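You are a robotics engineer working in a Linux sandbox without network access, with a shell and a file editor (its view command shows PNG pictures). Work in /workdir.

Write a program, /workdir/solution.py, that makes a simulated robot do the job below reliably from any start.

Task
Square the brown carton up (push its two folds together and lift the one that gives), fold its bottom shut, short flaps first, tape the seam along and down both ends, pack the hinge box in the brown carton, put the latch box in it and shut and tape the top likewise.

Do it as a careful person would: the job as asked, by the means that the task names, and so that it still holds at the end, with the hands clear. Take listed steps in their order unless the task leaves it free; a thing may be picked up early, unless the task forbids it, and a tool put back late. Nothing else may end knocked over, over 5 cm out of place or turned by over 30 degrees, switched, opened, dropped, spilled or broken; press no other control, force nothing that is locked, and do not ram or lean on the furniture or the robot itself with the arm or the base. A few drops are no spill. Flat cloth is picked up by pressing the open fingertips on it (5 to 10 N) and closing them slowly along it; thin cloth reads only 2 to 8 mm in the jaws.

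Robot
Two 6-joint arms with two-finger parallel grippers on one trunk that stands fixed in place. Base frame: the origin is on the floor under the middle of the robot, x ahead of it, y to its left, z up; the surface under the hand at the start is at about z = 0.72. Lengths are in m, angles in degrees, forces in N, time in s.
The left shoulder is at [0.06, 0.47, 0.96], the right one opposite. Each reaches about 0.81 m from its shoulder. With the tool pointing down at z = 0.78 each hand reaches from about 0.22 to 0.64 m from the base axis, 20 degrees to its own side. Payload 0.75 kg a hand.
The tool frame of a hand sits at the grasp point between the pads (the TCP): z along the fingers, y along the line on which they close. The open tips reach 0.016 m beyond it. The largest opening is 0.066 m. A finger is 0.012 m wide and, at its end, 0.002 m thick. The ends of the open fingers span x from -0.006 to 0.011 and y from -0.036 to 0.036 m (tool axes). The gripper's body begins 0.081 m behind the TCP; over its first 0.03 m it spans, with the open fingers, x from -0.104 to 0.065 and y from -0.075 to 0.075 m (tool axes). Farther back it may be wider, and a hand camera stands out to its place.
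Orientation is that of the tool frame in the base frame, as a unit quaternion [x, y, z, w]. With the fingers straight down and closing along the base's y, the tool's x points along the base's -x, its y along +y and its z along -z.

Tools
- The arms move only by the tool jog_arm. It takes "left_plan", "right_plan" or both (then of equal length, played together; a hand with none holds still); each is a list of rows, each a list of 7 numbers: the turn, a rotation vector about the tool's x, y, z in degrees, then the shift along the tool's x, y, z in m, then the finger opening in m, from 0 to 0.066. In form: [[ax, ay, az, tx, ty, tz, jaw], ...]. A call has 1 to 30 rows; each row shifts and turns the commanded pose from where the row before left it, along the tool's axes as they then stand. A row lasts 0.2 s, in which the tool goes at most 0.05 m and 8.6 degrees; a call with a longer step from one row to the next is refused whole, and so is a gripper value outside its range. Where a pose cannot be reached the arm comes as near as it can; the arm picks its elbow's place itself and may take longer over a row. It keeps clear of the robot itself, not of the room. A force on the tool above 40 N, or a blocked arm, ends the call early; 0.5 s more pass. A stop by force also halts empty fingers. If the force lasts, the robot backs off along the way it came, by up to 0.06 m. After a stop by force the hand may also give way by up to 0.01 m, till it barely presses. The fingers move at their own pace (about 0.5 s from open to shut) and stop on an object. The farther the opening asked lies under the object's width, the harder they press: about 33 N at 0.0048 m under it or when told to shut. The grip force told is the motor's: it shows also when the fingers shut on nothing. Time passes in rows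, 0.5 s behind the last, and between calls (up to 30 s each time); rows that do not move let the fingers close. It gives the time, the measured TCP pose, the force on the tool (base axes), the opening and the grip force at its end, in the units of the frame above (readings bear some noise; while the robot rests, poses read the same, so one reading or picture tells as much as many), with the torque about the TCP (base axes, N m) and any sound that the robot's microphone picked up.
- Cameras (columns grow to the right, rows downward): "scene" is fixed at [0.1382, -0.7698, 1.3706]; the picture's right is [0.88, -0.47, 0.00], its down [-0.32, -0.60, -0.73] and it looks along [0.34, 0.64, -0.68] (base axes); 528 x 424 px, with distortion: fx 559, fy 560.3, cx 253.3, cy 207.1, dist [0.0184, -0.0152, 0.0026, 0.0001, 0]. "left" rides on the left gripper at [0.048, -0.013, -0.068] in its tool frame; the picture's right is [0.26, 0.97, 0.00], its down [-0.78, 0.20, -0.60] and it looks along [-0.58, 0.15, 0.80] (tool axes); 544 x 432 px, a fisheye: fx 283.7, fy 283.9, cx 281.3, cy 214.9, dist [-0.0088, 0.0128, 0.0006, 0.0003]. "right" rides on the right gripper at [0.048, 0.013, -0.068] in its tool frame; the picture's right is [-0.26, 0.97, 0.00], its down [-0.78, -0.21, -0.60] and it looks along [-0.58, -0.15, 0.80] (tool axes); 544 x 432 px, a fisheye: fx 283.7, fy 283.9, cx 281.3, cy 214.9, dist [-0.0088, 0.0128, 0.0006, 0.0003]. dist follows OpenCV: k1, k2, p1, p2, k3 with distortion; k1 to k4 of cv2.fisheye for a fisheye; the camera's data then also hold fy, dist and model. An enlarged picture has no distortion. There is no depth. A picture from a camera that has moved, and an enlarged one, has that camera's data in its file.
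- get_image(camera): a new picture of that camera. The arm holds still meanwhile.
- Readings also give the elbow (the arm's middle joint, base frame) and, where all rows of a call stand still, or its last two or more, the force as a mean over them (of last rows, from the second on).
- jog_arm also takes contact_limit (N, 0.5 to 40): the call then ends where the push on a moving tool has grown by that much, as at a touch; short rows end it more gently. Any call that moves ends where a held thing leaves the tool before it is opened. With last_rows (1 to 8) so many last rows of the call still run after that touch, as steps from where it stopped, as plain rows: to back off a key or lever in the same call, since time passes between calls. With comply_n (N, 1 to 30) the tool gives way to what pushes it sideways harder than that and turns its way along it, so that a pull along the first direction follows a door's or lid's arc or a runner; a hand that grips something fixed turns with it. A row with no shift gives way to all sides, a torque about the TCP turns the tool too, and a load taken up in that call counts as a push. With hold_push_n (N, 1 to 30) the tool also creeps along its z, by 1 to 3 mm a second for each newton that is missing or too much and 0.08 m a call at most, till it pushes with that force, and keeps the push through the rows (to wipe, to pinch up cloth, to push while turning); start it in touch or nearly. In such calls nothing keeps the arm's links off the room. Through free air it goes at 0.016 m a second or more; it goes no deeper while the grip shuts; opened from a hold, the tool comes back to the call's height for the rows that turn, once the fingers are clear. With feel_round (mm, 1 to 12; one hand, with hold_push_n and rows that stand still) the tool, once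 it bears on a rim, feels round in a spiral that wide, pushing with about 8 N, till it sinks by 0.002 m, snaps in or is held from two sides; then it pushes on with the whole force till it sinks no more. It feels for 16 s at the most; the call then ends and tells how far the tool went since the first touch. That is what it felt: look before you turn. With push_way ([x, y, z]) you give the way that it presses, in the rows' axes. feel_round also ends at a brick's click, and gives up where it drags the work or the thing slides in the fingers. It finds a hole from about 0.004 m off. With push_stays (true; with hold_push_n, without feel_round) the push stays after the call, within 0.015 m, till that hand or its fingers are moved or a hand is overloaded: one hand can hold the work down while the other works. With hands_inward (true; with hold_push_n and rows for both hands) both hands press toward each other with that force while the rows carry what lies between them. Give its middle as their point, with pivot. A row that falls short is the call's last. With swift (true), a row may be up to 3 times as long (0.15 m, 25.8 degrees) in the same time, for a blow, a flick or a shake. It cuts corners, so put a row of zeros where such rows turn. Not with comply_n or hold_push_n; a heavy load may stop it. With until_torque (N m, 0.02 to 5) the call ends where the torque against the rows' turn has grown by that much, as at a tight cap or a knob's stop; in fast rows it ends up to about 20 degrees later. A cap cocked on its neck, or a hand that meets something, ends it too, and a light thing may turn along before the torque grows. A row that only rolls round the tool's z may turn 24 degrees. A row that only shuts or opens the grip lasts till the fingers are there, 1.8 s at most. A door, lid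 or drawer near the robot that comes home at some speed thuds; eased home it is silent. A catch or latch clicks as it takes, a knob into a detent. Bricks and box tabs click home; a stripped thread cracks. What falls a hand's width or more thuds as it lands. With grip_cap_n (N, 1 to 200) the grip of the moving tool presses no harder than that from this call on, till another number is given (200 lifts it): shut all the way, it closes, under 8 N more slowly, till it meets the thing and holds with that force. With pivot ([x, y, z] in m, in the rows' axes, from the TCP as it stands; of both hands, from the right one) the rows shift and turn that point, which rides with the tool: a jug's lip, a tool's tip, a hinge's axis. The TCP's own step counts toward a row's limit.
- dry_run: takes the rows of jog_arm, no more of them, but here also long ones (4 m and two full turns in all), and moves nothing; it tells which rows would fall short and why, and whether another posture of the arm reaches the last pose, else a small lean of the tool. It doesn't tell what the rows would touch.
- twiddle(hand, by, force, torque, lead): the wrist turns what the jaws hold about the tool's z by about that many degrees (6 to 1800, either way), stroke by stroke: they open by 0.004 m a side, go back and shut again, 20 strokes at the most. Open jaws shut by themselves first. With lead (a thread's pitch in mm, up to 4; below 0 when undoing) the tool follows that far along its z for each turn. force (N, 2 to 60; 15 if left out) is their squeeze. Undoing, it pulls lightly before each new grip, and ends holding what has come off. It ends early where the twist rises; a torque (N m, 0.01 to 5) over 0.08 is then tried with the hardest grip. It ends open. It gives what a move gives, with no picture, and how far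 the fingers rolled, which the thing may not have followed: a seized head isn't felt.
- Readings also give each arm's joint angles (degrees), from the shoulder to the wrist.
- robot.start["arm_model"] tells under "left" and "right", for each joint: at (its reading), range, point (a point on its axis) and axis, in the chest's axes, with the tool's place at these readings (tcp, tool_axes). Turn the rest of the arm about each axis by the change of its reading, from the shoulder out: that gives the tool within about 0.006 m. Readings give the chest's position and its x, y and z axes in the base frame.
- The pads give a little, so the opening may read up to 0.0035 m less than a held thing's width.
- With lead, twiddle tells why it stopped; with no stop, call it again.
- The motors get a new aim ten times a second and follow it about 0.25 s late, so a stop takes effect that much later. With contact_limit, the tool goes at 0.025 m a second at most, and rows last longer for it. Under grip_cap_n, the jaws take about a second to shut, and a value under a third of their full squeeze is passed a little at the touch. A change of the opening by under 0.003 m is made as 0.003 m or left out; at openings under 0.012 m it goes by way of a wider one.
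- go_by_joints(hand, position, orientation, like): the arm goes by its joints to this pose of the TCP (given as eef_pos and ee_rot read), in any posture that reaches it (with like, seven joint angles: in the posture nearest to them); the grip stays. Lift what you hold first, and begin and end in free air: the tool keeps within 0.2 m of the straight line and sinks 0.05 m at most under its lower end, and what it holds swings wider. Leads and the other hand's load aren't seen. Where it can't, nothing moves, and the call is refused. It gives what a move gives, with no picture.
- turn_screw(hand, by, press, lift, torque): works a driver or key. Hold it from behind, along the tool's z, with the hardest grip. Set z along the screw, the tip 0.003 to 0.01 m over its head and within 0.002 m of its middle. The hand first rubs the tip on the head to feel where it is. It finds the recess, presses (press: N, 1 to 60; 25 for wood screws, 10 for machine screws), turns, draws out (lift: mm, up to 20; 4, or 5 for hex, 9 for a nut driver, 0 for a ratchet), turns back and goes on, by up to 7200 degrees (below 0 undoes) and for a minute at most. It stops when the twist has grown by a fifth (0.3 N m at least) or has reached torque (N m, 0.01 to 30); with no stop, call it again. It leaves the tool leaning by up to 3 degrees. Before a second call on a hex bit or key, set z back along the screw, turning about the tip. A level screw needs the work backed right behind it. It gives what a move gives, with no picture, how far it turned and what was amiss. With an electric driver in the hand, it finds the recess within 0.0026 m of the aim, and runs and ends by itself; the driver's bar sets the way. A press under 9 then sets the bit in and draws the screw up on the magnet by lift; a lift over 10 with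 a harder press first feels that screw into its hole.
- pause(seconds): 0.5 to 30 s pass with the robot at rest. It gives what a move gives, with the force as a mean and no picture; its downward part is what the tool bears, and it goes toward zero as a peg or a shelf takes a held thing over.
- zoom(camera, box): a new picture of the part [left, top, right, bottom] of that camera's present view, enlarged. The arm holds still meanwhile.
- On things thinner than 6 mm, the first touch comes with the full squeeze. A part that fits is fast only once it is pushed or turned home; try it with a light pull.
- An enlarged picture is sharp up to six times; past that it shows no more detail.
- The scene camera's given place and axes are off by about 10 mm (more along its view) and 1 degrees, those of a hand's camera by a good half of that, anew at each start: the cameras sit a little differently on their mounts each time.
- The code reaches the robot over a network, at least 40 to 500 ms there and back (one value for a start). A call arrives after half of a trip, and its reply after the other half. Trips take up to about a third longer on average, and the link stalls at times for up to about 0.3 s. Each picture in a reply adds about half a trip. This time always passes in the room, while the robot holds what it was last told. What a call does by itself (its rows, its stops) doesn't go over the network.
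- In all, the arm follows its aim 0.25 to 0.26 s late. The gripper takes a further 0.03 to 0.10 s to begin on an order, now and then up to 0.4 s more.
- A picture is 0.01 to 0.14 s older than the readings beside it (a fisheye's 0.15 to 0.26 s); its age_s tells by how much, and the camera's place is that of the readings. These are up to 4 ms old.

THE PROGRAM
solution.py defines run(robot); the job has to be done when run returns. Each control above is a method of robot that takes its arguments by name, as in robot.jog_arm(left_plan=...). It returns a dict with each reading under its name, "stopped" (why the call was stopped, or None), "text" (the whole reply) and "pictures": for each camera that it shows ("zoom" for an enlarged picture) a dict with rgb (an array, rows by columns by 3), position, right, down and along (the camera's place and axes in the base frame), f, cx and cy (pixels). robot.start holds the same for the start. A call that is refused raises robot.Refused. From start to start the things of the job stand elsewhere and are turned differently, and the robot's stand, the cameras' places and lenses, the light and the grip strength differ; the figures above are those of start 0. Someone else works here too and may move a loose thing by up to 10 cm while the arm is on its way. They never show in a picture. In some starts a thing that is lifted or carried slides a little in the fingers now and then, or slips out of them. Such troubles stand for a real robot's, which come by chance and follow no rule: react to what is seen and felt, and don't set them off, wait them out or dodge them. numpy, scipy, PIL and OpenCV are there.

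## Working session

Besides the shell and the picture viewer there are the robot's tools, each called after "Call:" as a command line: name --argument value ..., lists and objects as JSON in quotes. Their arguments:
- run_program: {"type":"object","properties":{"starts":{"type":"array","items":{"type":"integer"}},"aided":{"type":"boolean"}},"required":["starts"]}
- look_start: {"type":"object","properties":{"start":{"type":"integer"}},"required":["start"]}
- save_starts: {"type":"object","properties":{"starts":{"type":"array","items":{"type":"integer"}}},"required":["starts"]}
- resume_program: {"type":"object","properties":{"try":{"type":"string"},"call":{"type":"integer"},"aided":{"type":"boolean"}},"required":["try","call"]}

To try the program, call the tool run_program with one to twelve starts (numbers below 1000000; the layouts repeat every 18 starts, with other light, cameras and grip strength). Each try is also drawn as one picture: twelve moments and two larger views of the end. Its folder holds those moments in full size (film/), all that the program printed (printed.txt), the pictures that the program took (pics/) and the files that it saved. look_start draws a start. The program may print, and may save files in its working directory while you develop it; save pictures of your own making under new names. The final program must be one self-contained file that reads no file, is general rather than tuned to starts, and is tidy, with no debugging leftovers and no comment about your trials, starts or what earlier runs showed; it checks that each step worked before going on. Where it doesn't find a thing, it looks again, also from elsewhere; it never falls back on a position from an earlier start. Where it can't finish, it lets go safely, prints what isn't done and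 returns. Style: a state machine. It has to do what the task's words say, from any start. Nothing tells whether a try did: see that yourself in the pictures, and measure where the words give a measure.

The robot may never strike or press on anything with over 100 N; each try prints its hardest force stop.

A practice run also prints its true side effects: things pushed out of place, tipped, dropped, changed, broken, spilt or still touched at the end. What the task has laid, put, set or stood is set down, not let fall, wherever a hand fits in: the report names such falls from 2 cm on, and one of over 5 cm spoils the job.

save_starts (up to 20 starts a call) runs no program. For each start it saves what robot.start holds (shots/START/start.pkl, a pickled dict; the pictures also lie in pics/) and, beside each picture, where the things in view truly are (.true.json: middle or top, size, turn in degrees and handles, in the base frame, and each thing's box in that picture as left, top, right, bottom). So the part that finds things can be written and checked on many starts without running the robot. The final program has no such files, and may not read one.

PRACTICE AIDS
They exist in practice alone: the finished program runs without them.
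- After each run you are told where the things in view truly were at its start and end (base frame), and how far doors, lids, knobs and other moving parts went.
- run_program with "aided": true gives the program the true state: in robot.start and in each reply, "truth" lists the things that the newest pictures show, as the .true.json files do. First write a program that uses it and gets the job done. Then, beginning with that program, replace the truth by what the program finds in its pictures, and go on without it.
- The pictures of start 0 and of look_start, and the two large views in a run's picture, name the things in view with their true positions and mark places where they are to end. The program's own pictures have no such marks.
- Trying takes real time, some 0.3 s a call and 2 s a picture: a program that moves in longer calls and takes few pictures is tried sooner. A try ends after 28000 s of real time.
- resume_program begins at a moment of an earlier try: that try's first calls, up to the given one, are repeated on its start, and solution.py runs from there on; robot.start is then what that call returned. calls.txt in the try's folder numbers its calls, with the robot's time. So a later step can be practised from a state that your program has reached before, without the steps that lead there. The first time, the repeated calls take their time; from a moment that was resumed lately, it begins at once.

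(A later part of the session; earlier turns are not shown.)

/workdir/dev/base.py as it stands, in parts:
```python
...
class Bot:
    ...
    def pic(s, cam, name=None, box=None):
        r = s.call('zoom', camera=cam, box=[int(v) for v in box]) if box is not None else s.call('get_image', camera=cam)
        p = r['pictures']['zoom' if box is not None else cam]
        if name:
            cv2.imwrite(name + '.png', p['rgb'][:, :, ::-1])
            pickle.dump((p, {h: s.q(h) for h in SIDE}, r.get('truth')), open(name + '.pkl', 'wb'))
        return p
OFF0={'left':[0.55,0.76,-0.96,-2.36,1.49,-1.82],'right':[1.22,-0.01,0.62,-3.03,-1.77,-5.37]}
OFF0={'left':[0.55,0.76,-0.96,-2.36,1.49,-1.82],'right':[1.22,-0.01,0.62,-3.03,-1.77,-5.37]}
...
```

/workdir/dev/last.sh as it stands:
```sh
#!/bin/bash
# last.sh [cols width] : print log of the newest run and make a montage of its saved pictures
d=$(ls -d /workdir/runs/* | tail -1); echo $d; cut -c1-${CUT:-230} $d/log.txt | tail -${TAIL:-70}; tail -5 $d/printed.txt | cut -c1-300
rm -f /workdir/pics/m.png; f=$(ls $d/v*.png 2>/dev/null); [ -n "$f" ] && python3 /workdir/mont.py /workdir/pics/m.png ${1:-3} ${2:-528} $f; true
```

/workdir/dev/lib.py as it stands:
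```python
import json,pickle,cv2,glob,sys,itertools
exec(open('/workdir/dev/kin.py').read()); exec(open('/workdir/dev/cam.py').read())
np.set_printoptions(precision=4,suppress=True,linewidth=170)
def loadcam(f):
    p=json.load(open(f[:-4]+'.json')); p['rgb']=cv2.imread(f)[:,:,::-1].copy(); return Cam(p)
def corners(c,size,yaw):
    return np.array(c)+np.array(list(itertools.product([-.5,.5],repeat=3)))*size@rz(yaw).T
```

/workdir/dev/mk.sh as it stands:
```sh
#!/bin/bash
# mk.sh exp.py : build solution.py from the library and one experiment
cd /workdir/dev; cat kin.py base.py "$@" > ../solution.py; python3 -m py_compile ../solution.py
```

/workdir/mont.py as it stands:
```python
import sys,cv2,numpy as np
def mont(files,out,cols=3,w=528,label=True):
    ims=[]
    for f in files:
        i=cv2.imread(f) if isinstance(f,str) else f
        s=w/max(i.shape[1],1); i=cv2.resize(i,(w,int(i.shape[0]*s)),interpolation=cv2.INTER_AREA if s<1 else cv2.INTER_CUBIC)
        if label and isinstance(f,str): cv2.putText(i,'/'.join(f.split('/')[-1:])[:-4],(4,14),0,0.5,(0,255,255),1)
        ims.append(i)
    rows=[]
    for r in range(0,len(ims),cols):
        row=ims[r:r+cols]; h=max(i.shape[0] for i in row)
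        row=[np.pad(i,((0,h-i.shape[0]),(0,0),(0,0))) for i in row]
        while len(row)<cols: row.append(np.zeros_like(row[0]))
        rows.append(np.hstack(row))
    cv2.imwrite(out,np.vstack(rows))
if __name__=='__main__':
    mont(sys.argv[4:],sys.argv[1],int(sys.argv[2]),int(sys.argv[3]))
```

```bash
cd /workdir; cat dev/base.py; cat dev/gunlib.py; cat dev/lay.py | head -50; cat shots/0/pics/*scene.true.json | head -120
```

```text
import pickle, cv2, json
np.set_printoptions(precision=4, suppress=True, linewidth=160)
_f=open('log.txt','a')
def print(*a):
    _f.write(' '.join(map(str,a))+'\n'); _f.flush()
LAG = np.array([0.14, 0.87, 0.52, 0.22, 0.27, 0.25])
def at(p, R, local=(0, 0, 0.016)):
    return pose(np.array(p, float) - R @ np.array(local, float), R)
def shift(T, d): return pose(T[:3, 3] + d, T[:3, :3])
def blend(a, b, t):
    w = Rot.from_matrix(a[:3, :3].T @ b[:3, :3]).as_rotvec()
    return pose(a[:3, 3] + (b[:3, 3] - a[:3, 3]) * t, a[:3, :3] @ Rot.from_rotvec(w * t).as_matrix())
def apart(a, b):
    return np.linalg.norm(b[:3, 3] - a[:3, 3]), np.linalg.norm(rotvec(a[:3, :3].T @ b[:3, :3]))
class Bot:
    def __init__(s, robot, off=None):
        s.robot = robot; s.r = robot.start; s.log = []; s.n = 0
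        s.off = {h: np.array(off[h]) if off else np.zeros(6) for h in SIDE}
        s.cmd = {h: s.read(h) for h in SIDE}
        s.goal = {h: s.q(h) for h in SIDE}
        s.drag = {h: np.zeros(6) for h in SIDE}
        s.jaw = {h: s.r[h + '_finger_gap'] for h in SIDE}
        s.truth = {}; s.note(s.r)
    def restore(s, run, n):
        L = pickle.load(open(f'/workdir/runs/{run}/state.pkl', 'rb'))
        s.cmd, s.goal, s.drag, s.jaw, r = L[n]; s.n = n
        if 'left_eef_pos' not in s.r: s.r = r
        s.states = {k: v for k, v in L.items() if k <= n}
    states = {}
    def keep(s):
        s.states[s.n] = pickle.loads(pickle.dumps((s.cmd, s.goal, s.drag, s.jaw, {k: v for k, v in s.r.items() if k not in ('pictures', 'truth')})))
        pickle.dump(s.states, open('state.pkl', 'wb'))
    def note(s, r):
        s.seen = set()
        for t in r.get('truth', []) or []: s.truth[t['name']] = t; s.seen.add(t['name'])
    def call(s, name, **kw):
        r = getattr(s.robot, name)(**kw); s.n += 1
        s.log.append((name, kw, {k: v for k, v in r.items() if k != 'pictures'}, {h: s.cmd[h].copy() for h in SIDE}))
        if 'left_eef_pos' in r: s.r = r
        s.note(r); s.keep()
        return r
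    def dump(s): pickle.dump(s.log, open('log.pkl', 'wb'))
    def read(s, h): return pose(s.r[h + '_eef_pos'], Rot.from_quat(s.r[h + '_ee_rot']).as_matrix())
    def q(s, h): return ik(h, s.read(h), np.delete(s.r[h + '_joint angles'], 2)) + s.off[h]
    def meas(s, h): return fk(h, s.q(h))
    def aim(s, h): return fk(h, s.goal[h])
    def force(s, h): return np.array(s.r[h + '_wrist_force'])
    def show(s, tag, hands=('left', 'right')):
        for h in hands:
            M = s.meas(h); C = s.aim(h)
            print(f"[{s.n}] {tag} {h[0]} p{M[:3,3]} d{np.round((M[:3,3]-C[:3,3])*1000,1)} dr{np.round(rotvec(M[:3,:3]@C[:3,:3].T),1)} F{s.force(h)} T{s.r[h+'_ft_torque']} gap {s.r[h+'_finger_gap']} g {s.r[h+'_grasp_force']} q{s.q(h).round(0)}", (s.r['stopped'] or '')[:90])
        extra = [l for l in s.r['text'].split('\n') if not l.startswith(('clock', 'left_', 'right_', 'chest', 'right joints', 'left joints', 'stops so far', 'stopped in'))]
        if extra: print('    ', extra)
    def carton(s, tag=''):
        t = s.truth; o = f'[{s.n}] {tag} '
        g = lambda n: ('%.0f' % t[n]['now'] + ('' if n in s.seen else '?')) if n in t else '-'
        if 'brown carton' in t: c = t['brown carton']; o += f"c{c['centre']}{'' if 'brown carton' in s.seen else '?'} yaw {c['yaw']} tilt {c['tilt']} "
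        o += 'wall ' + ' '.join(g('brown carton %s wall' % w) for w in ('left', 'right', 'back'))
        for e in ('bottom', 'top'):
            o += ' | %s LRFB ' % e + ' '.join(g('brown carton %s %s flap' % (w, e)) for w in ('left', 'right', 'front', 'back'))
        print('    ', o)
    def go(s, left=None, right=None, step=0.03, turn=7.0, jaw=None, hold=0, joints=False, free=False, **kw):
        """Each hand runs through its list of poses (or joint angles); both lists are played together."""
        paths = {h: ([p] if isinstance(p, np.ndarray) else list(p)) for h, p in (('left', left), ('right', right)) if p is not None}
        if jaw:
            for h in jaw: paths.setdefault(h, [s.goal[h]])
            s.jaw.update(jaw)
        seq = {h: [s.goal[h]] for h in paths}
        for i in range(max(len(p) for p in paths.values())):
            way = {}
            for h, p in paths.items():
                a, b = seq[h][-1], p[min(i, len(p) - 1)]
                if b.ndim == 2 and joints: b = ik(h, b, a)
                if b.ndim == 1: way[h] = lambda t, h=h, a=a, b=b: a + (b - a) * t
                else: way[h] = lambda t, h=h, a=fk(h, a), b=b: ik(h, blend(a, b, t), seq[h][-1])
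            k = 1
            for h in way:
                P = [fk(h, way[h](t)) for t in np.linspace(0, 1, 7)]
                d = np.array([apart(a, b) for a, b in zip(P, P[1:])]).max(0) * 6
                k = max(k, int(np.ceil(max(d[0] / step, d[1] / turn) - 1e-6)))
            for j in range(1, k + 1):
                for h in way: seq[h].append(way[h](j / k))
        for h in seq:
            seq[h] += [seq[h][-1]] * hold
            Q = np.array(seq[h])
            if (Q < LIM[:, 0]).any() or (Q > LIM[:, 1]).any(): print('!! limit', h, Q.min(0).round(), Q.max(0).round())
        m = len(next(iter(seq.values()))) - 1
        for i in range(0, m, 30):
            plan = {}
            for h, Q in seq.items():
                rows = []
                for a, b in zip(Q[i:i + 30], Q[i + 1:i + 31]):
                    s.drag[h] = np.clip(s.drag[h] + (b - a) / 0.25, -1, 1)
                    C = fk(h, b - s.off[h] + LAG * s.drag[h])
                    d, w = apart(s.cmd[h], C); C = blend(s.cmd[h], C, min(1, 0.049 / max(d, 1e-9), 8.5 / max(w, 1e-9)))
                    D = inv(s.cmd[h]) @ C; s.cmd[h] = C; s.goal[h] = b
                    rows.append([*map(float, rotvec(D[:3, :3])), *map(float, D[:3, 3]), float(s.jaw[h])])
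                plan[h + '_plan'] = rows
            r = s.call('jog_arm', **plan, **kw)
            if r['stopped']:
                for h in seq: s.cmd[h] = s.read(h); s.goal[h] = s.q(h); s.drag[h] = np.zeros(6)
                break
        if 'hold_push_n' in kw or 'comply_n' in kw:
            for h in seq: s.goal[h] = s.q(h); s.cmd[h] = fk(h, s.goal[h] - s.off[h] + LAG * s.drag[h])
        elif free and not r['stopped']:
            for h in seq: s.cmd[h] = blend(s.cmd[h], fk(h, s.q(h) - s.off[h] + LAG * s.drag[h]), 0.6)
        s.keep()
        return r
    def pic(s, cam, name=None, box=None):
        r = s.call('zoom', camera=cam, box=[int(v) for v in box]) if box is not None else s.call('get_image', camera=cam)
        p = r['pictures']['zoom' if box is not None else cam]
        if name:
            cv2.imwrite(name + '.png', p['rgb'][:, :, ::-1])
            pickle.dump((p, {h: s.q(h) for h in SIDE}, r.get('truth')), open(name + '.pkl', 'wb'))
        return p
OFF0={'left':[0.55,0.76,-0.96,-2.36,1.49,-1.82],'right':[1.22,-0.01,0.62,-3.03,-1.77,-5.37]}
OFF0={'left':[0.55,0.76,-0.96,-2.36,1.49,-1.82],'right':[1.22,-0.01,0.62,-3.03,-1.77,-5.37]}
def mount(h):
    s = SIDE[h]; u, _, v = np.linalg.svd(np.column_stack([[0.26 * s, 0.97, 0], [-0.78, 0.205 * s, -0.6], [-0.58, 0.15 * s, 0.8]]))
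    return pose([0.048, -0.013 * s, -0.068], u @ v)
def view(h, target, R, dist):
    """tool pose with axes R whose camera looks at the target from that far"""
    C = pose([0, 0, 0], R) @ mount(h)
    return pose(np.array(target) - dist * C[:3, 2] - C[:3, 3], R)
ROLLER=np.array([0.1415,-0.0505,0.0]); UP=np.array([0,0,1.0])
def gun_at(p,t,g):
    t=unit(t); c,s=np.cos(np.radians(g)),np.sin(np.radians(g))
    x=-c*UP-s*t; y=-c*t+s*UP
    return at(p,np.column_stack([x,y,np.cross(x,y)]),ROLLER)
HG=at([-0.032,-0.017,-0.008],ry(-30)@DOWN)
def gunsay(b,tag,H=HG):
    t=b.truth.get('red tape gun'); E=b.meas('right')@inv(H)
    print(b.n,tag,'roller',apply(E,ROLLER),'err mm c',np.round((t['centre']-E[:3,3])*1000),'h',np.round((t['handles'][0]-apply(E,[-0.093,-0.017,0]))*1000),'gap',b.r['right_finger_gap'],'F',b.force('right'),b.r['right_ft_torque'],b.r['stopped'] or '',[l for l in b.r['text'].split('\n') if not l.startswith(('clock', 'left_', 'right_', 'chest', 'right joints', 'left joints', 'stops so far', 'stopped in'))] or '')
import json,glob,numpy as np,cv2
from lib import *
L={}
for s in range(18):
    d={}
    for f in glob.glob(f'/workdir/shots/{s}/pics/*.true.json'):
        j=json.load(open(f)); j=j if isinstance(j,list) else j.get('things',j)
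        for t in j: d[t['name']]=t
    L[s]=d
if __name__=='__main__':
    S=400; im=np.full((3*330,6*320,3),255,np.uint8)
    for s,d in L.items():
        o=np.array([s%6*320+130,s//6*330+320])
        px=lambda P: (o+np.stack([-P[...,1]*S*0.62,-P[...,0]*S*0.62*1.0],-1)).astype(np.int32)
        def rect(c,yaw,a,b,col): cv2.polylines(im,[px(apply(pose([c[0],c[1],0],rz(yaw)),np.array([[a,b,0],[a,-b,0],[-a,-b,0],[-a,b,0]])/2))],True,col,1)
        out=f'{s}: '
        for n,t in d.items():
            if 'carton' in n and n!='brown carton': continue
            if n=='brown carton':
                c=apply(pose(t['centre'],rz(t['yaw'])),[0.075,0,0]); rect(c,t['yaw'],0.37,0.243,(0,100,200)); out+=f"C({c[0]:.2f},{c[1]:.2f},{t['yaw']:.0f}) "
            elif 'size' in t and 'yaw' in t:
                rect(t['centre'],t['yaw'],t['size'][0],t['size'][1],(200,0,0) if 'hinge' in n else (0,180,180) if 'latch' in n else (0,0,255) if 'gun' in n else (100,100,100)); c=t['centre']; out+=f"{n[:7]}({c[0]:.2f},{c[1]:.2f},{t['yaw']:.0f}) "
        for y in (0.47,-0.47): cv2.circle(im,tuple(px(np.array([0.06,y]))),10,(0,0,0))
        cv2.line(im,tuple(px(np.array([0.19,0.5]))),tuple(px(np.array([0.19,-0.7]))),(0,0,0))
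        cv2.putText(im,str(s),tuple(o-[100,250]),0,0.6,(0,0,0)); print(out)
    cv2.imwrite('/workdir/pics/m.png',im)
{"time_s": 0.0, "things": [{"name": "brown carton", "centre": [0.32, -0.135, 0.722], "size": [0.22, 0.091, 0.004], "yaw": -90.0, "tilt": 0, "foot_top_z": [0.72, 0.723]}, {"name": "hinge box", "centre": [0.394, 0.201, 0.734], "size": [0.09, 0.048, 0.028], "yaw": -170.0, "tilt": 0, "foot_top_z": [0.72, 0.748], "box": [108, 74, 160, 111]}, {"name": "brown carton inside", "top": [0.28, -0.135, 0.798], "size": [0.208, 0.138], "yaw": -90.0}, {"name": "latch box", "centre": [0.444, 0.1, 0.737], "size": [0.115, 0.045, 0.034], "yaw": 175.0, "tilt": 0, "foot_top_z": [0.72, 0.754], "box": [144, 90, 208, 130]}, {"name": "brown carton left wall", "centre": [0.32, -0.1, 0.728], "moves": "turns", "axis": [-1.0, 0.0, 0.0], "pivot": [0.32, -0.175, 0.729], "now": 2.0, "shut_open": [90.0, 0.0], "box": [116, 163, 196, 231]}, {"name": "brown carton left top flap", "centre": [0.4, -0.1, 0.728], "handles": [[0.43, -0.1, 0.728]], "moves": "turns", "axis": [0.0, 1.0, -0.03], "pivot": [0.362, -0.1, 0.728], "now": 0.0, "shut_open": [90.0, 0.0], "box": [163, 151, 238, 212]}, {"name": "brown carton left bottom flap", "centre": [0.24, -0.1, 0.728], "handles": [[0.21, -0.124, 0.729]], "moves": "turns", "axis": [0.0, -1.0, 0.03], "pivot": [0.278, -0.1, 0.728], "now": 0.0, "shut_open": [90.0, 0.0], "box": [73, 179, 147, 249]}, {"name": "brown carton front top flap", "centre": [0.404, -0.135, 0.722], "handles": [[0.434, -0.135, 0.722]], "moves": "turns", "axis": [0.0, -1.0, 0.0], "pivot": [0.366, -0.135, 0.722], "now": 0.0, "shut_open": [90.0, 0.0], "box": [199, 152, 239, 213]}, {"name": "brown carton front bottom flap", "centre": [0.236, -0.135, 0.722], "handles": [[0.206, -0.099, 0.722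]], "moves": "turns", "axis": [0.0, 1.0, 0.0], "pivot": [0.274, -0.135, 0.722], "now": 0.0, "shut_open": [90.0, 0.0], "box": [72, 194, 144, 286]}, {"name": "brown carton back wall", "centre": [0.32, -0.285, 0.731], "moves": "turns", "axis": [-1.0, 0.0, 0.0], "pivot": [0.32, -0.395, 0.729], "now": 178.0, "shut_open": [90.0, 0.0], "box": [144, 211, 268, 342]}, {"name": "brown carton back top flap", "centre": [0.404, -0.285, 0.731], "handles": [[0.434, -0.285, 0.731]], "moves": "turns", "axis": [0.0, 1.0, 0.0], "pivot": [0.366, -0.285, 0.731], "now": 0.0, "shut_open": [90.0, 0.0], "box": [200, 198, 312, 312]}, {"name": "brown carton back bottom flap", "centre": [0.236, -0.285, 0.731], "handles": [[0.206, -0.321, 0.731]], "moves": "turns", "axis": [0.0, -1.0, 0.0], "pivot": [0.274, -0.285, 0.731], "now": 0.0, "shut_open": [90.0, 0.0], "box": [98, 233, 205, 365]}, {"name": "brown carton right wall", "centre": [0.32, -0.32, 0.724], "moves": "turns", "axis": [-1.0, 0.0, 0.0], "pivot": [0.32, -0.245, 0.723], "now": 2.0, "shut_open": [90.0, 0.0], "box": [208, 315, 265, 342]}, {"name": "brown carton right top flap", "centre": [0.4, -0.32, 0.724], "handles": [[0.43, -0.32, 0.724]], "moves": "turns", "axis": [0.0, -1.0, 0.03], "pivot": [0.362, -0.32, 0.724], "now": -0.0, "shut_open": [90.0, 0.0], "box": [268, 292, 310, 312]}, {"name": "brown carton right bottom flap", "centre": [0.24, -0.32, 0.724], "handles": [[0.21, -0.296, 0.724]], "moves": "turns", "axis": [0.0, 1.0, -0.03], "pivot": [0.278, -0.32, 0.724], "now": -0.0, "shut_open": [90.0, 0.0], "box": [153, 340, 205, 366]}, {"name": "leaflet", "centre": [0.699, -0.21, 0.853], "size": [0.42, 0.193, 0.265], "yaw": -90.0, "tilt": 0, "foot_top_z": [0.72, 0.985], "box": [272, -15, 530, 266]}]}
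```

View /workdir/start0/pics/000_scene.png

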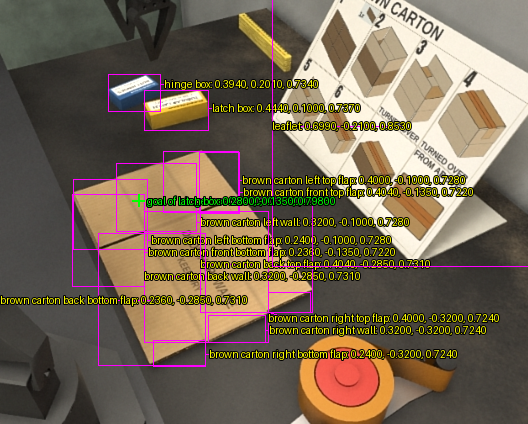

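```bash
cd /workdir; cat dev/e6.py; echo -------; cat dev/e7.py; echo ------; cat dev/e10.py; ls runs/016_start0 runs/024_start0 runs/024_start0/film; cat runs/024_start0/log.txt | cut -c1-220 | tail -30
```

```text
def run(robot):
    b = Bot(robot,OFF0)
    G=np.array([0.354,-0.556,0.749]); nose=G+rz(10)@[0.13,-0.02,0]
    V=[(G,ry(35)@DOWN,0.28,200),(nose,ry(35)@DOWN,0.17,110),(nose,rz(-70)@ry(-20)@DOWN,0.2,90),(G,rz(-90)@ry(-25)@DOWN,0.3,200),(G,rz(80)@ry(-25)@DOWN,0.3,200),(nose,rz(100)@ry(-25)@DOWN,0.2,90)]
    b.go(right=at([0.35,-0.45,1.0],DOWN))
    for i,(t,R,d,w) in enumerate(V):
        T=view('right',t,R,d); print(T[:3,3],ik('right',T,b.goal['right']))
        b.go(right=[shift(b.aim('right'),[0,0,0.06]),shift(T,[0,0,0.06]),T],joints=True,hold=2); b.show('v',['right'])
        b.pic('right','v%d'%i,box=[281-w,215-w*0.8,281+w,215+w*0.8])
        b.pic('right','w%d'%i)
    print(b.truth['red tape gun'])
-------
def run(robot):
    b = Bot(robot,OFF0)
    b.go(right=[at([0.35,-0.45,0.98],DOWN),at([0.33,-0.56,0.86],DOWN)],joints=True,jaw={'right':0.045},free=True)
    b.pic('right','v0')
    for i,(tilt,x,z) in enumerate([(0,-0.047,-0.006),(0,-0.047,-0.012),(30,-0.032,-0.008),(30,-0.032,-0.014),(40,-0.03,-0.010),(30,-0.036,-0.022)]):
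        t=b.truth['red tape gun']; G=pose(t['centre'],rz(t['yaw'])); H=at([x,-0.017,z],ry(-tilt)@DOWN); T=G@H
        def gun(tag):
            t=b.truth.get('red tape gun'); E=b.meas('right')@inv(H)
            print(b.n,i,tag,t and (t['centre'],t['yaw'],t['tilt'],t['handles']),'exp',E[:3,3],'gap',b.r['right_finger_gap'],b.r['right_grasp_force'],b.force('right'),b.r['right_ft_torque'],b.r['stopped'] or '')
        b.go(right=shift(T,[0,0,0.05]),free=True)
        b.go(right=T,step=0.012)
        b.go(jaw={'right':0.0},hold=4); gun('shut'); b.pic('right','v%d'%i)
        b.go(right=shift(T,[0,0,0.04]),step=0.008); gun('lift')
        b.call('pause',seconds=5); gun('wait')
        b.go(right=shift(T,[0,0,0.001]),step=0.008); b.go(jaw={'right':0.045},hold=3)
        b.go(right=shift(T,[0,0,0.05]),step=0.012)
------
def run(robot):
    b = Bot(robot,OFF0); b.restore('016_start0',43); x=0.323
    RR=aim([0,0.8,-1],[0,1,0.8]); RL=aim([0,-0.85,-1],[0,1,-0.85])
    tip=lambda h: apply(b.meas(h),[0,0,0.016])
    A=lambda n: b.truth.get('brown carton '+n,{}).get('now')
    say=lambda t,r: print(b.n,t,tip('right'),tip('left'),b.force('right'),b.force('left'),'wall',A('left wall'),'flap',A('left top flap'),'F',A('front top flap'),'B',A('back top flap'),b.truth['brown carton']['centre'],b.truth['brown carton']['tilt'],r['stopped'] or '')
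    b.pic('scene')
    def tool(head,pitch=15):
        z=rz(head)@ry(pitch)@[1,0,0]; R=aim(z,np.cross(z,[0,0,1]))
        return R if R[2,0]<0 else R@rz(180)
    r=b.go(left=[at([x,0.0,0.73],RL),at([x,0.04,0.82],RL)],step=0.015); say('off',r)
    hinge=np.array([0.327+0.042,-0.021,0.795])
    def P(a,r=0.05): return hinge+rz(-a)@[r,0.0045,0]
    r=b.go(left=at(P(0)+[0,0.04,0.0],tool(-95)),joints=True); say('at',r); b.show('at')
    b.pic('scene','v0')
    for a,h,rad in ((0,-95,.05),(20,-100,.05),(45,-110,.05),(70,-120,.05),(90,-130,.045),(100,-138,.04),(112,-145,.04),(125,-150,.035)):
        r=b.go(left=at(P(a,rad),tool(h)),step=0.008,turn=4); say(a,r)
        if r['stopped']: break
    b.pic('scene','v1'); b.pic('left','v2')
    r=b.call('pause',seconds=5)
    r=b.go(left=b.aim('left')@pose([0,0,-0.07]),step=0.008); say('back',r)
    r=b.go(right=b.aim('right')@pose([0,0,-0.03]),step=0.004); say('free',r)
    r=b.call('pause',seconds=10); say('later',r)
    b.pic('scene','v3'); b.pic('left','v4'); b.carton()
runs/016_start0:
calls.txt
film
film.png
log.txt
pics
printed.txt
solution.py
state.pkl
v1.pkl
v1.png
v2.pkl
v2.png
v3.pkl
v3.png
v4.pkl
v4.png
v5.pkl
v5.png

runs/024_start0:
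calls.txt
film
film.png
log.txt
pics
printed.txt
solution.py
state.pkl
v0.pkl
v0.png

runs/024_start0/film:
00_61s.png
01_61s.png
02_63s.png
03_63s.png
04_70s.png
05_70s.png
06_70s.png
07_70s.png
08_76s.png
09_76s.png
10_77s.png
11_77s.png
45 off [ 0.3248 -0.242   0.8728] [0.3193 0.0432 0.8121] [-6.1 -4.9  8.9] [ 6.2 -8.8 -8.1] wall 90.1 flap 0.0 F None B 0.0 [0.329, -0.131, 0.722] 0 
46 at [ 0.325  -0.2415  0.8728] [0.4156 0.0222 0.7923] [-5.3 -2.7  7.7] [-8.4  5.5  6.7] wall 90.3 flap 0.0 F None B 0.0 [0.329, -0.131, 0.722] 0 
[46] at l p[0.417  0.0376 0.7965] d[-3.3 -1.3 -2.7] dr[ 0.2  0.6 -0.1] F[-8.4  5.5  6.7] T[0.32, -0.1, 0.07] gap 0.0 g 25.6 q[  33.   52.   93.  104.   62. -144.] 
[46] at r p[ 0.3248 -0.2515  0.8853] d[1.8 1.5 2.3] dr[ 0.1 -0.3 -0.5] F[-5.3 -2.7  7.7] T[0.06, 0.11, 0.1] gap 0.0 g 26.0 q[ 20.   2. 134.  57.  44. -23.] 
48 0 [ 0.3252 -0.2414  0.8729] [ 0.418  -0.0161  0.7923] [-4.7 -3.9  7.8] [-9.1  8.6  6.4] wall 90.2 flap 2.8 F None B 0.0 [0.33, -0.13, 0.722] 0 
49 20 [ 0.3253 -0.2414  0.8729] [ 0.4222 -0.0289  0.7923] [-5.6 -4.   8.8] [-7.2 12.   7.8] wall 90.1 flap 15.1 F None B 0.0 [0.333, -0.131, 0.722] 0 
50 45 [ 0.3253 -0.2414  0.8728] [ 0.4147 -0.0462  0.7918] [-5.1 -5.1  9.1] [-9.5 15.1  8.2] wall 90.1 flap 39.1 F None B 0.0 [0.333, -0.131, 0.722] 0 
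!! limit left [  38.   64.   50.   81.   67. -126.] [  39.   71.   64.   89.   75. -118.]
51 70 [ 0.3254 -0.2414  0.8728] [ 0.399  -0.0586  0.7919] [-5.1 -4.2  9.1] [-11.1  16.2   7.6] wall 90.1 flap 63.7 F None B 0.0 [0.333, -0.131, 0.722] 0 
!! limit left [  39.   71.   33.   76.   75. -118.] [  40.   78.   50.   81.   84. -111.]
52 90 [ 0.3254 -0.2414  0.8728] [ 0.3975 -0.0591  0.7916] [-4.5 -3.3  9.3] [-11.1  14.8   7.5] wall 90.2 flap 65.0 F None B 0.0 [0.333, -0.131, 0.722] 0 
```

```bash
cd /workdir; ls pics; cat runs/016_start0/solution.py | sed -n '/^def run/,$p'; python3 mont.py pics/m.png 3 528 runs/016_start0/v*.png runs/024_start0/film/11_77s.png
```

```text
m.png
m2.png
scenes0.png
scenes1.png
def run(robot):
    b = Bot(robot,OFF0); b.restore('015_start0',29); x=0.323
    RR=aim([0,0.8,-1],[0,1,0.8]); RL=aim([0,-0.85,-1],[0,1,-0.85])
    ang=lambda: b.truth['brown carton left wall']['now']
    tip=lambda h: apply(b.meas(h),[0,0,0.016])
    say=lambda t,r: print(b.n,t,tip('right'),tip('left'),b.force('right'),b.force('left'),ang(),b.truth['brown carton']['centre'],b.truth['brown carton']['tilt'],r['stopped'] or '')
    arc=lambda t,r=0.15: np.array([x,-0.243-r*np.cos(np.radians(t)),0.7225+r*np.sin(np.radians(t))])
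    print(apply(b.aim('right'),[0,0,0.016]),apply(b.aim('left'),[0,0,0.016]))
    b.pic('scene')
    for t in (22,30,45,60):
        r=b.go(right=at(arc(t,0.147)+[0,0.002,0],RR),left=at([x,-0.024,0.7228],RL),step=0.008); say(t,r)
    def release(t):
        r=b.go(right=at(arc(t,0.18)+[0,-0.02,0],RR),step=0.008); say('off',r)
        r=b.go(right=at(arc(t-30,0.19),RR),step=0.02); say('off',r)
        r=b.call('pause',seconds=3); say('later',r)
    release(60)
    b.pic('scene','v1')
    t=ang()
    b.go(right=[at(arc(t-5,0.17),RR),at(arc(t,0.149),RR)],step=0.01)
    for t in (60,70,80,90):
        r=b.go(right=at(arc(t,0.148),RR),step=0.008); say(t,r)
    b.pic('scene','v2'); b.pic('right','v3'); b.pic('left','v4')
    release(90)
    b.pic('scene','v5'); b.carton()
```

View /workdir/pics/m.png

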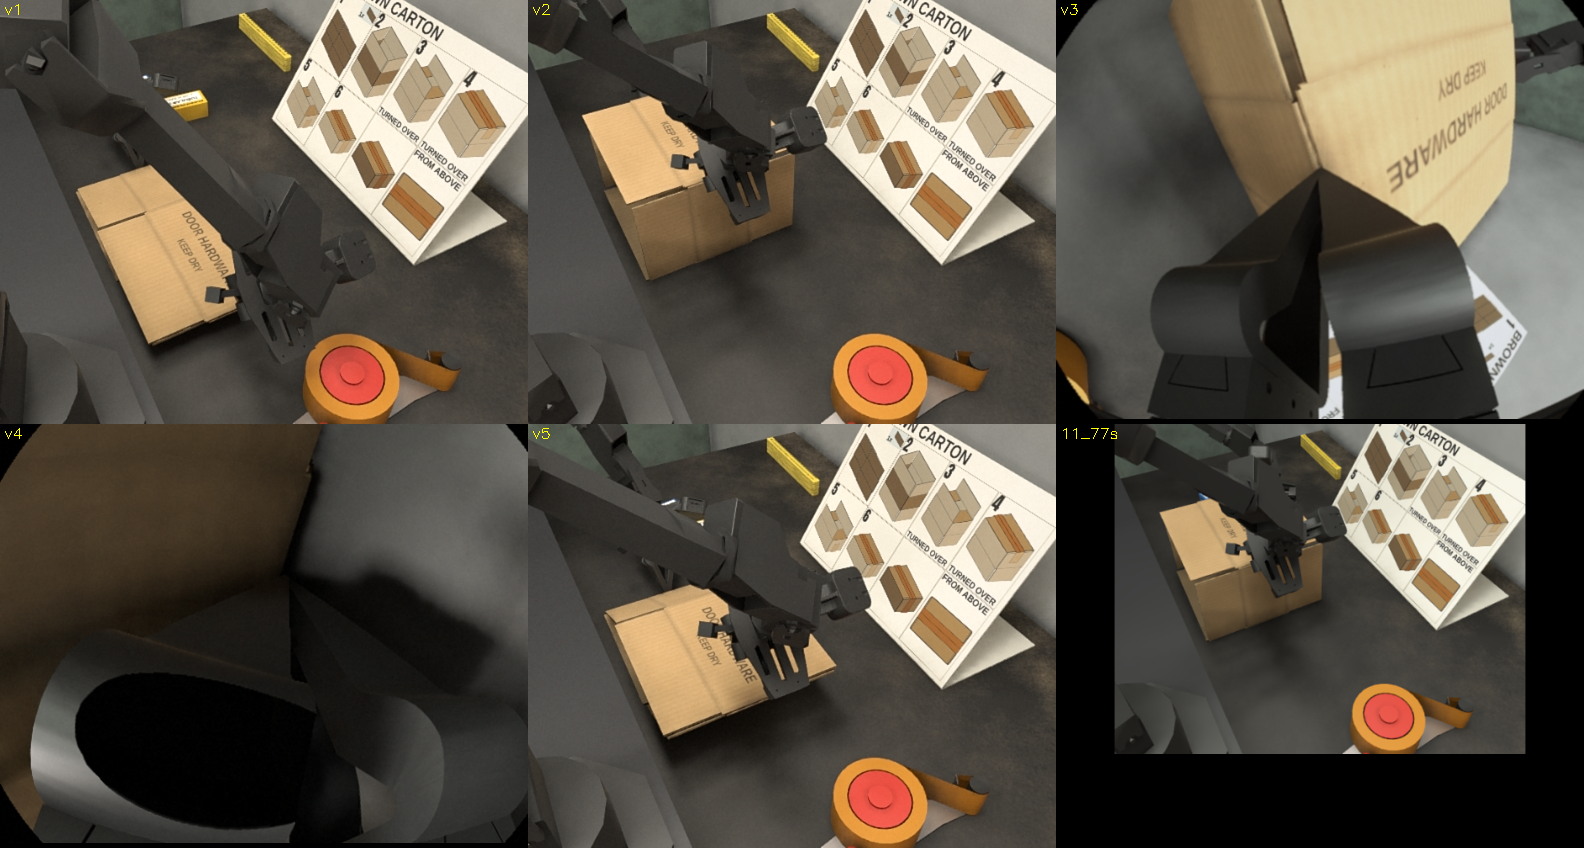

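```bash
cd /workdir; ls runs/002_start1 runs/003_start0 runs/002_start1/pics runs/003_start0/pics | head -80; cat > dev/x1.py <<'E'
def run(robot):
    b = Bot(robot,OFF0)
    b.pic('scene','v0',box=[270,0,400,130]); b.pic('scene','v1',box=[370,30,520,180]); b.pic('scene','v2',box=[300,90,480,260])
E
dev/mk.sh x1.py
```

```text
runs/002_start1:
pics

runs/002_start1/pics:
000_left.json
000_left.png
000_right.json
000_right.png
000_scene.json
000_scene.png

runs/003_start0:
calls.txt
film
film.png
fold_zoom.png
gun2_zoom.png
gun_zoom.png
leaf2_zoom.png
leaf_r.png
leaf_zoom.png
ov_right.png
ovz_zoom.png
pics
printed.txt
sc_scene.png
solution.py

runs/003_start0/pics:
000_left.json
000_left.png
000_right.json
000_right.png
000_scene.json
000_scene.png
001_zoom.json
001_zoom.png
002_zoom.json
002_zoom.png
003_zoom.json
003_zoom.png
004_zoom.json
004_zoom.png
005_zoom.json
005_zoom.png
007_right.json
007_right.png
008_zoom.json
008_zoom.png
009_scene.json
009_scene.png
```

Call:
run_program --starts '[0]' --aided true

```text
start 0: the program ran to its end; ended at 1 s after 3 calls; force stops 0; side effects: none; picture: runs/025_start0/film.png
truly, at the start (base frame, m): brown carton middle [0.32, -0.135, 0.722], turned -90.0 degrees; hinge box middle [0.394, 0.201, 0.734], turned -170.0 degrees; brown carton inside top [0.28, -0.135, 0.798], turned -90.0 degrees; latch box middle [0.444, 0.1, 0.737], turned 175.0 degrees; brown carton left wall middle [0.32, -0.1, 0.728], turned to 2.0 degrees (shut 90.0, open 0.0); brown carton left top flap middle [0.4, -0.1, 0.728], turned to 0.0 degrees (shut 90.0, open 0.0); brown carton left bottom flap middle [0.24, -0.1, 0.728], turned to 0.0 degrees (shut 90.0, open 0.0); brown carton front top flap middle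 [0.404, -0.135, 0.722], turned to 0.0 degrees (shut 90.0, open 0.0); brown carton front bottom flap middle [0.236, -0.135, 0.722], turned to 0.0 degrees (shut 90.0, open 0.0); brown carton back wall middle [0.32, -0.285, 0.731], turned to 178.0 degrees (shut 90.0, open 0.0); brown carton back top flap middle [0.404, -0.285, 0.731], turned to 0.0 degrees (shut 90.0, open 0.0); brown carton back bottom flap middle [0.236, -0.285, 0.731], turned to 0.0 degrees (shut 90.0, open 0.0); brown carton right wall middle [0.32, -0.32, 0.724], turned to 2.0 degrees (shut 90.0, open 0.0); brown carton right top flap middle [0.4, -0.32, 0.724], turned to -0.0 degrees (shut 90.0, open 0.0); brown carton right bottom flap middle [0.24, -0.32, 0.724], turned to -0.0 degrees (shut 90.0, open 0.0); leaflet middle [0.699, -0.21, 0.853], turned -90.0 degrees
truly, at the end (base frame, m): brown carton middle [0.32, -0.135, 0.722], turned -90.0 degrees; hinge box middle [0.394, 0.201, 0.734], turned -170.0 degrees; brown carton inside top [0.28, -0.135, 0.798], turned -90.0 degrees; latch box middle [0.444, 0.1, 0.737], turned 175.0 degrees; brown carton left wall middle [0.32, -0.1, 0.728], turned to 2.0 degrees (shut 90.0, open 0.0); brown carton left top flap middle [0.4, -0.1, 0.728], turned to 0.0 degrees (shut 90.0, open 0.0); brown carton left bottom flap middle [0.24, -0.1, 0.728], turned to 0.0 degrees (shut 90.0, open 0.0); brown carton front top flap middle [0.404, -0.135, 0.722], turned to 0.0 degrees (shut 90.0, open 0.0); brown carton front bottom flap middle [0.236, -0.135, 0.722], turned to 0.0 degrees (shut 90.0, open 0.0); brown carton back wall middle [0.32, -0.285, 0.731], turned to 178.0 degrees (shut 90.0, open 0.0); brown carton back top flap middle [0.404, -0.285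, 0.731], turned to 0.0 degrees (shut 90.0, open 0.0); brown carton back bottom flap middle [0.236, -0.285, 0.731], turned to 0.0 degrees (shut 90.0, open 0.0); brown carton right wall middle [0.32, -0.32, 0.724], turned to 2.0 degrees (shut 90.0, open 0.0); brown carton right top flap middle [0.4, -0.32, 0.724], turned to -0.0 degrees (shut 90.0, open 0.0); brown carton right bottom flap middle [0.24, -0.32, 0.724], turned to -0.0 degrees (shut 90.0, open 0.0); leaflet middle [0.699, -0.21, 0.853], turned -90.0 degrees
truly, parts that move: brown carton left wall turns from 90 (shut) to 0 (open) degrees: 2 at the start, 2 to 2 on the way, 2 at the end; brown carton left top flap turns from 90 (shut) to 0 (open) degrees: 0 at the start, 0 to 0 on the way, 0 at the end; brown carton left bottom flap turns from 90 (shut) to 0 (open) degrees: 0 at the start, 0 to 0 on the way, 0 at the end; brown carton front top flap turns from 90 (shut) to 0 (open) degrees: 0 at the start, 0 to 0 on the way, 0 at the end; brown carton front bottom flap turns from 90 (shut) to 0 (open) degrees: 0 at the start, 0 to 0 on the way, 0 at the end; brown carton back wall turns from 90 (shut) to 0 (open) degrees: 178 at the start, 178 to 178 on the way, 178 at the end; brown carton back top flap turns from 90 (shut) to 0 (open) degrees: 0 at the start, 0 to 0 on the way, 0 at the end; brown carton back bottom flap turns from 90 (shut) to 0 (open) degrees: 0 at the start, 0 to 0 on the way, 0 at the end
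```

```bash
cd /workdir; dev/last.sh 3 600
```

```text
/workdir/runs/025_start0
```

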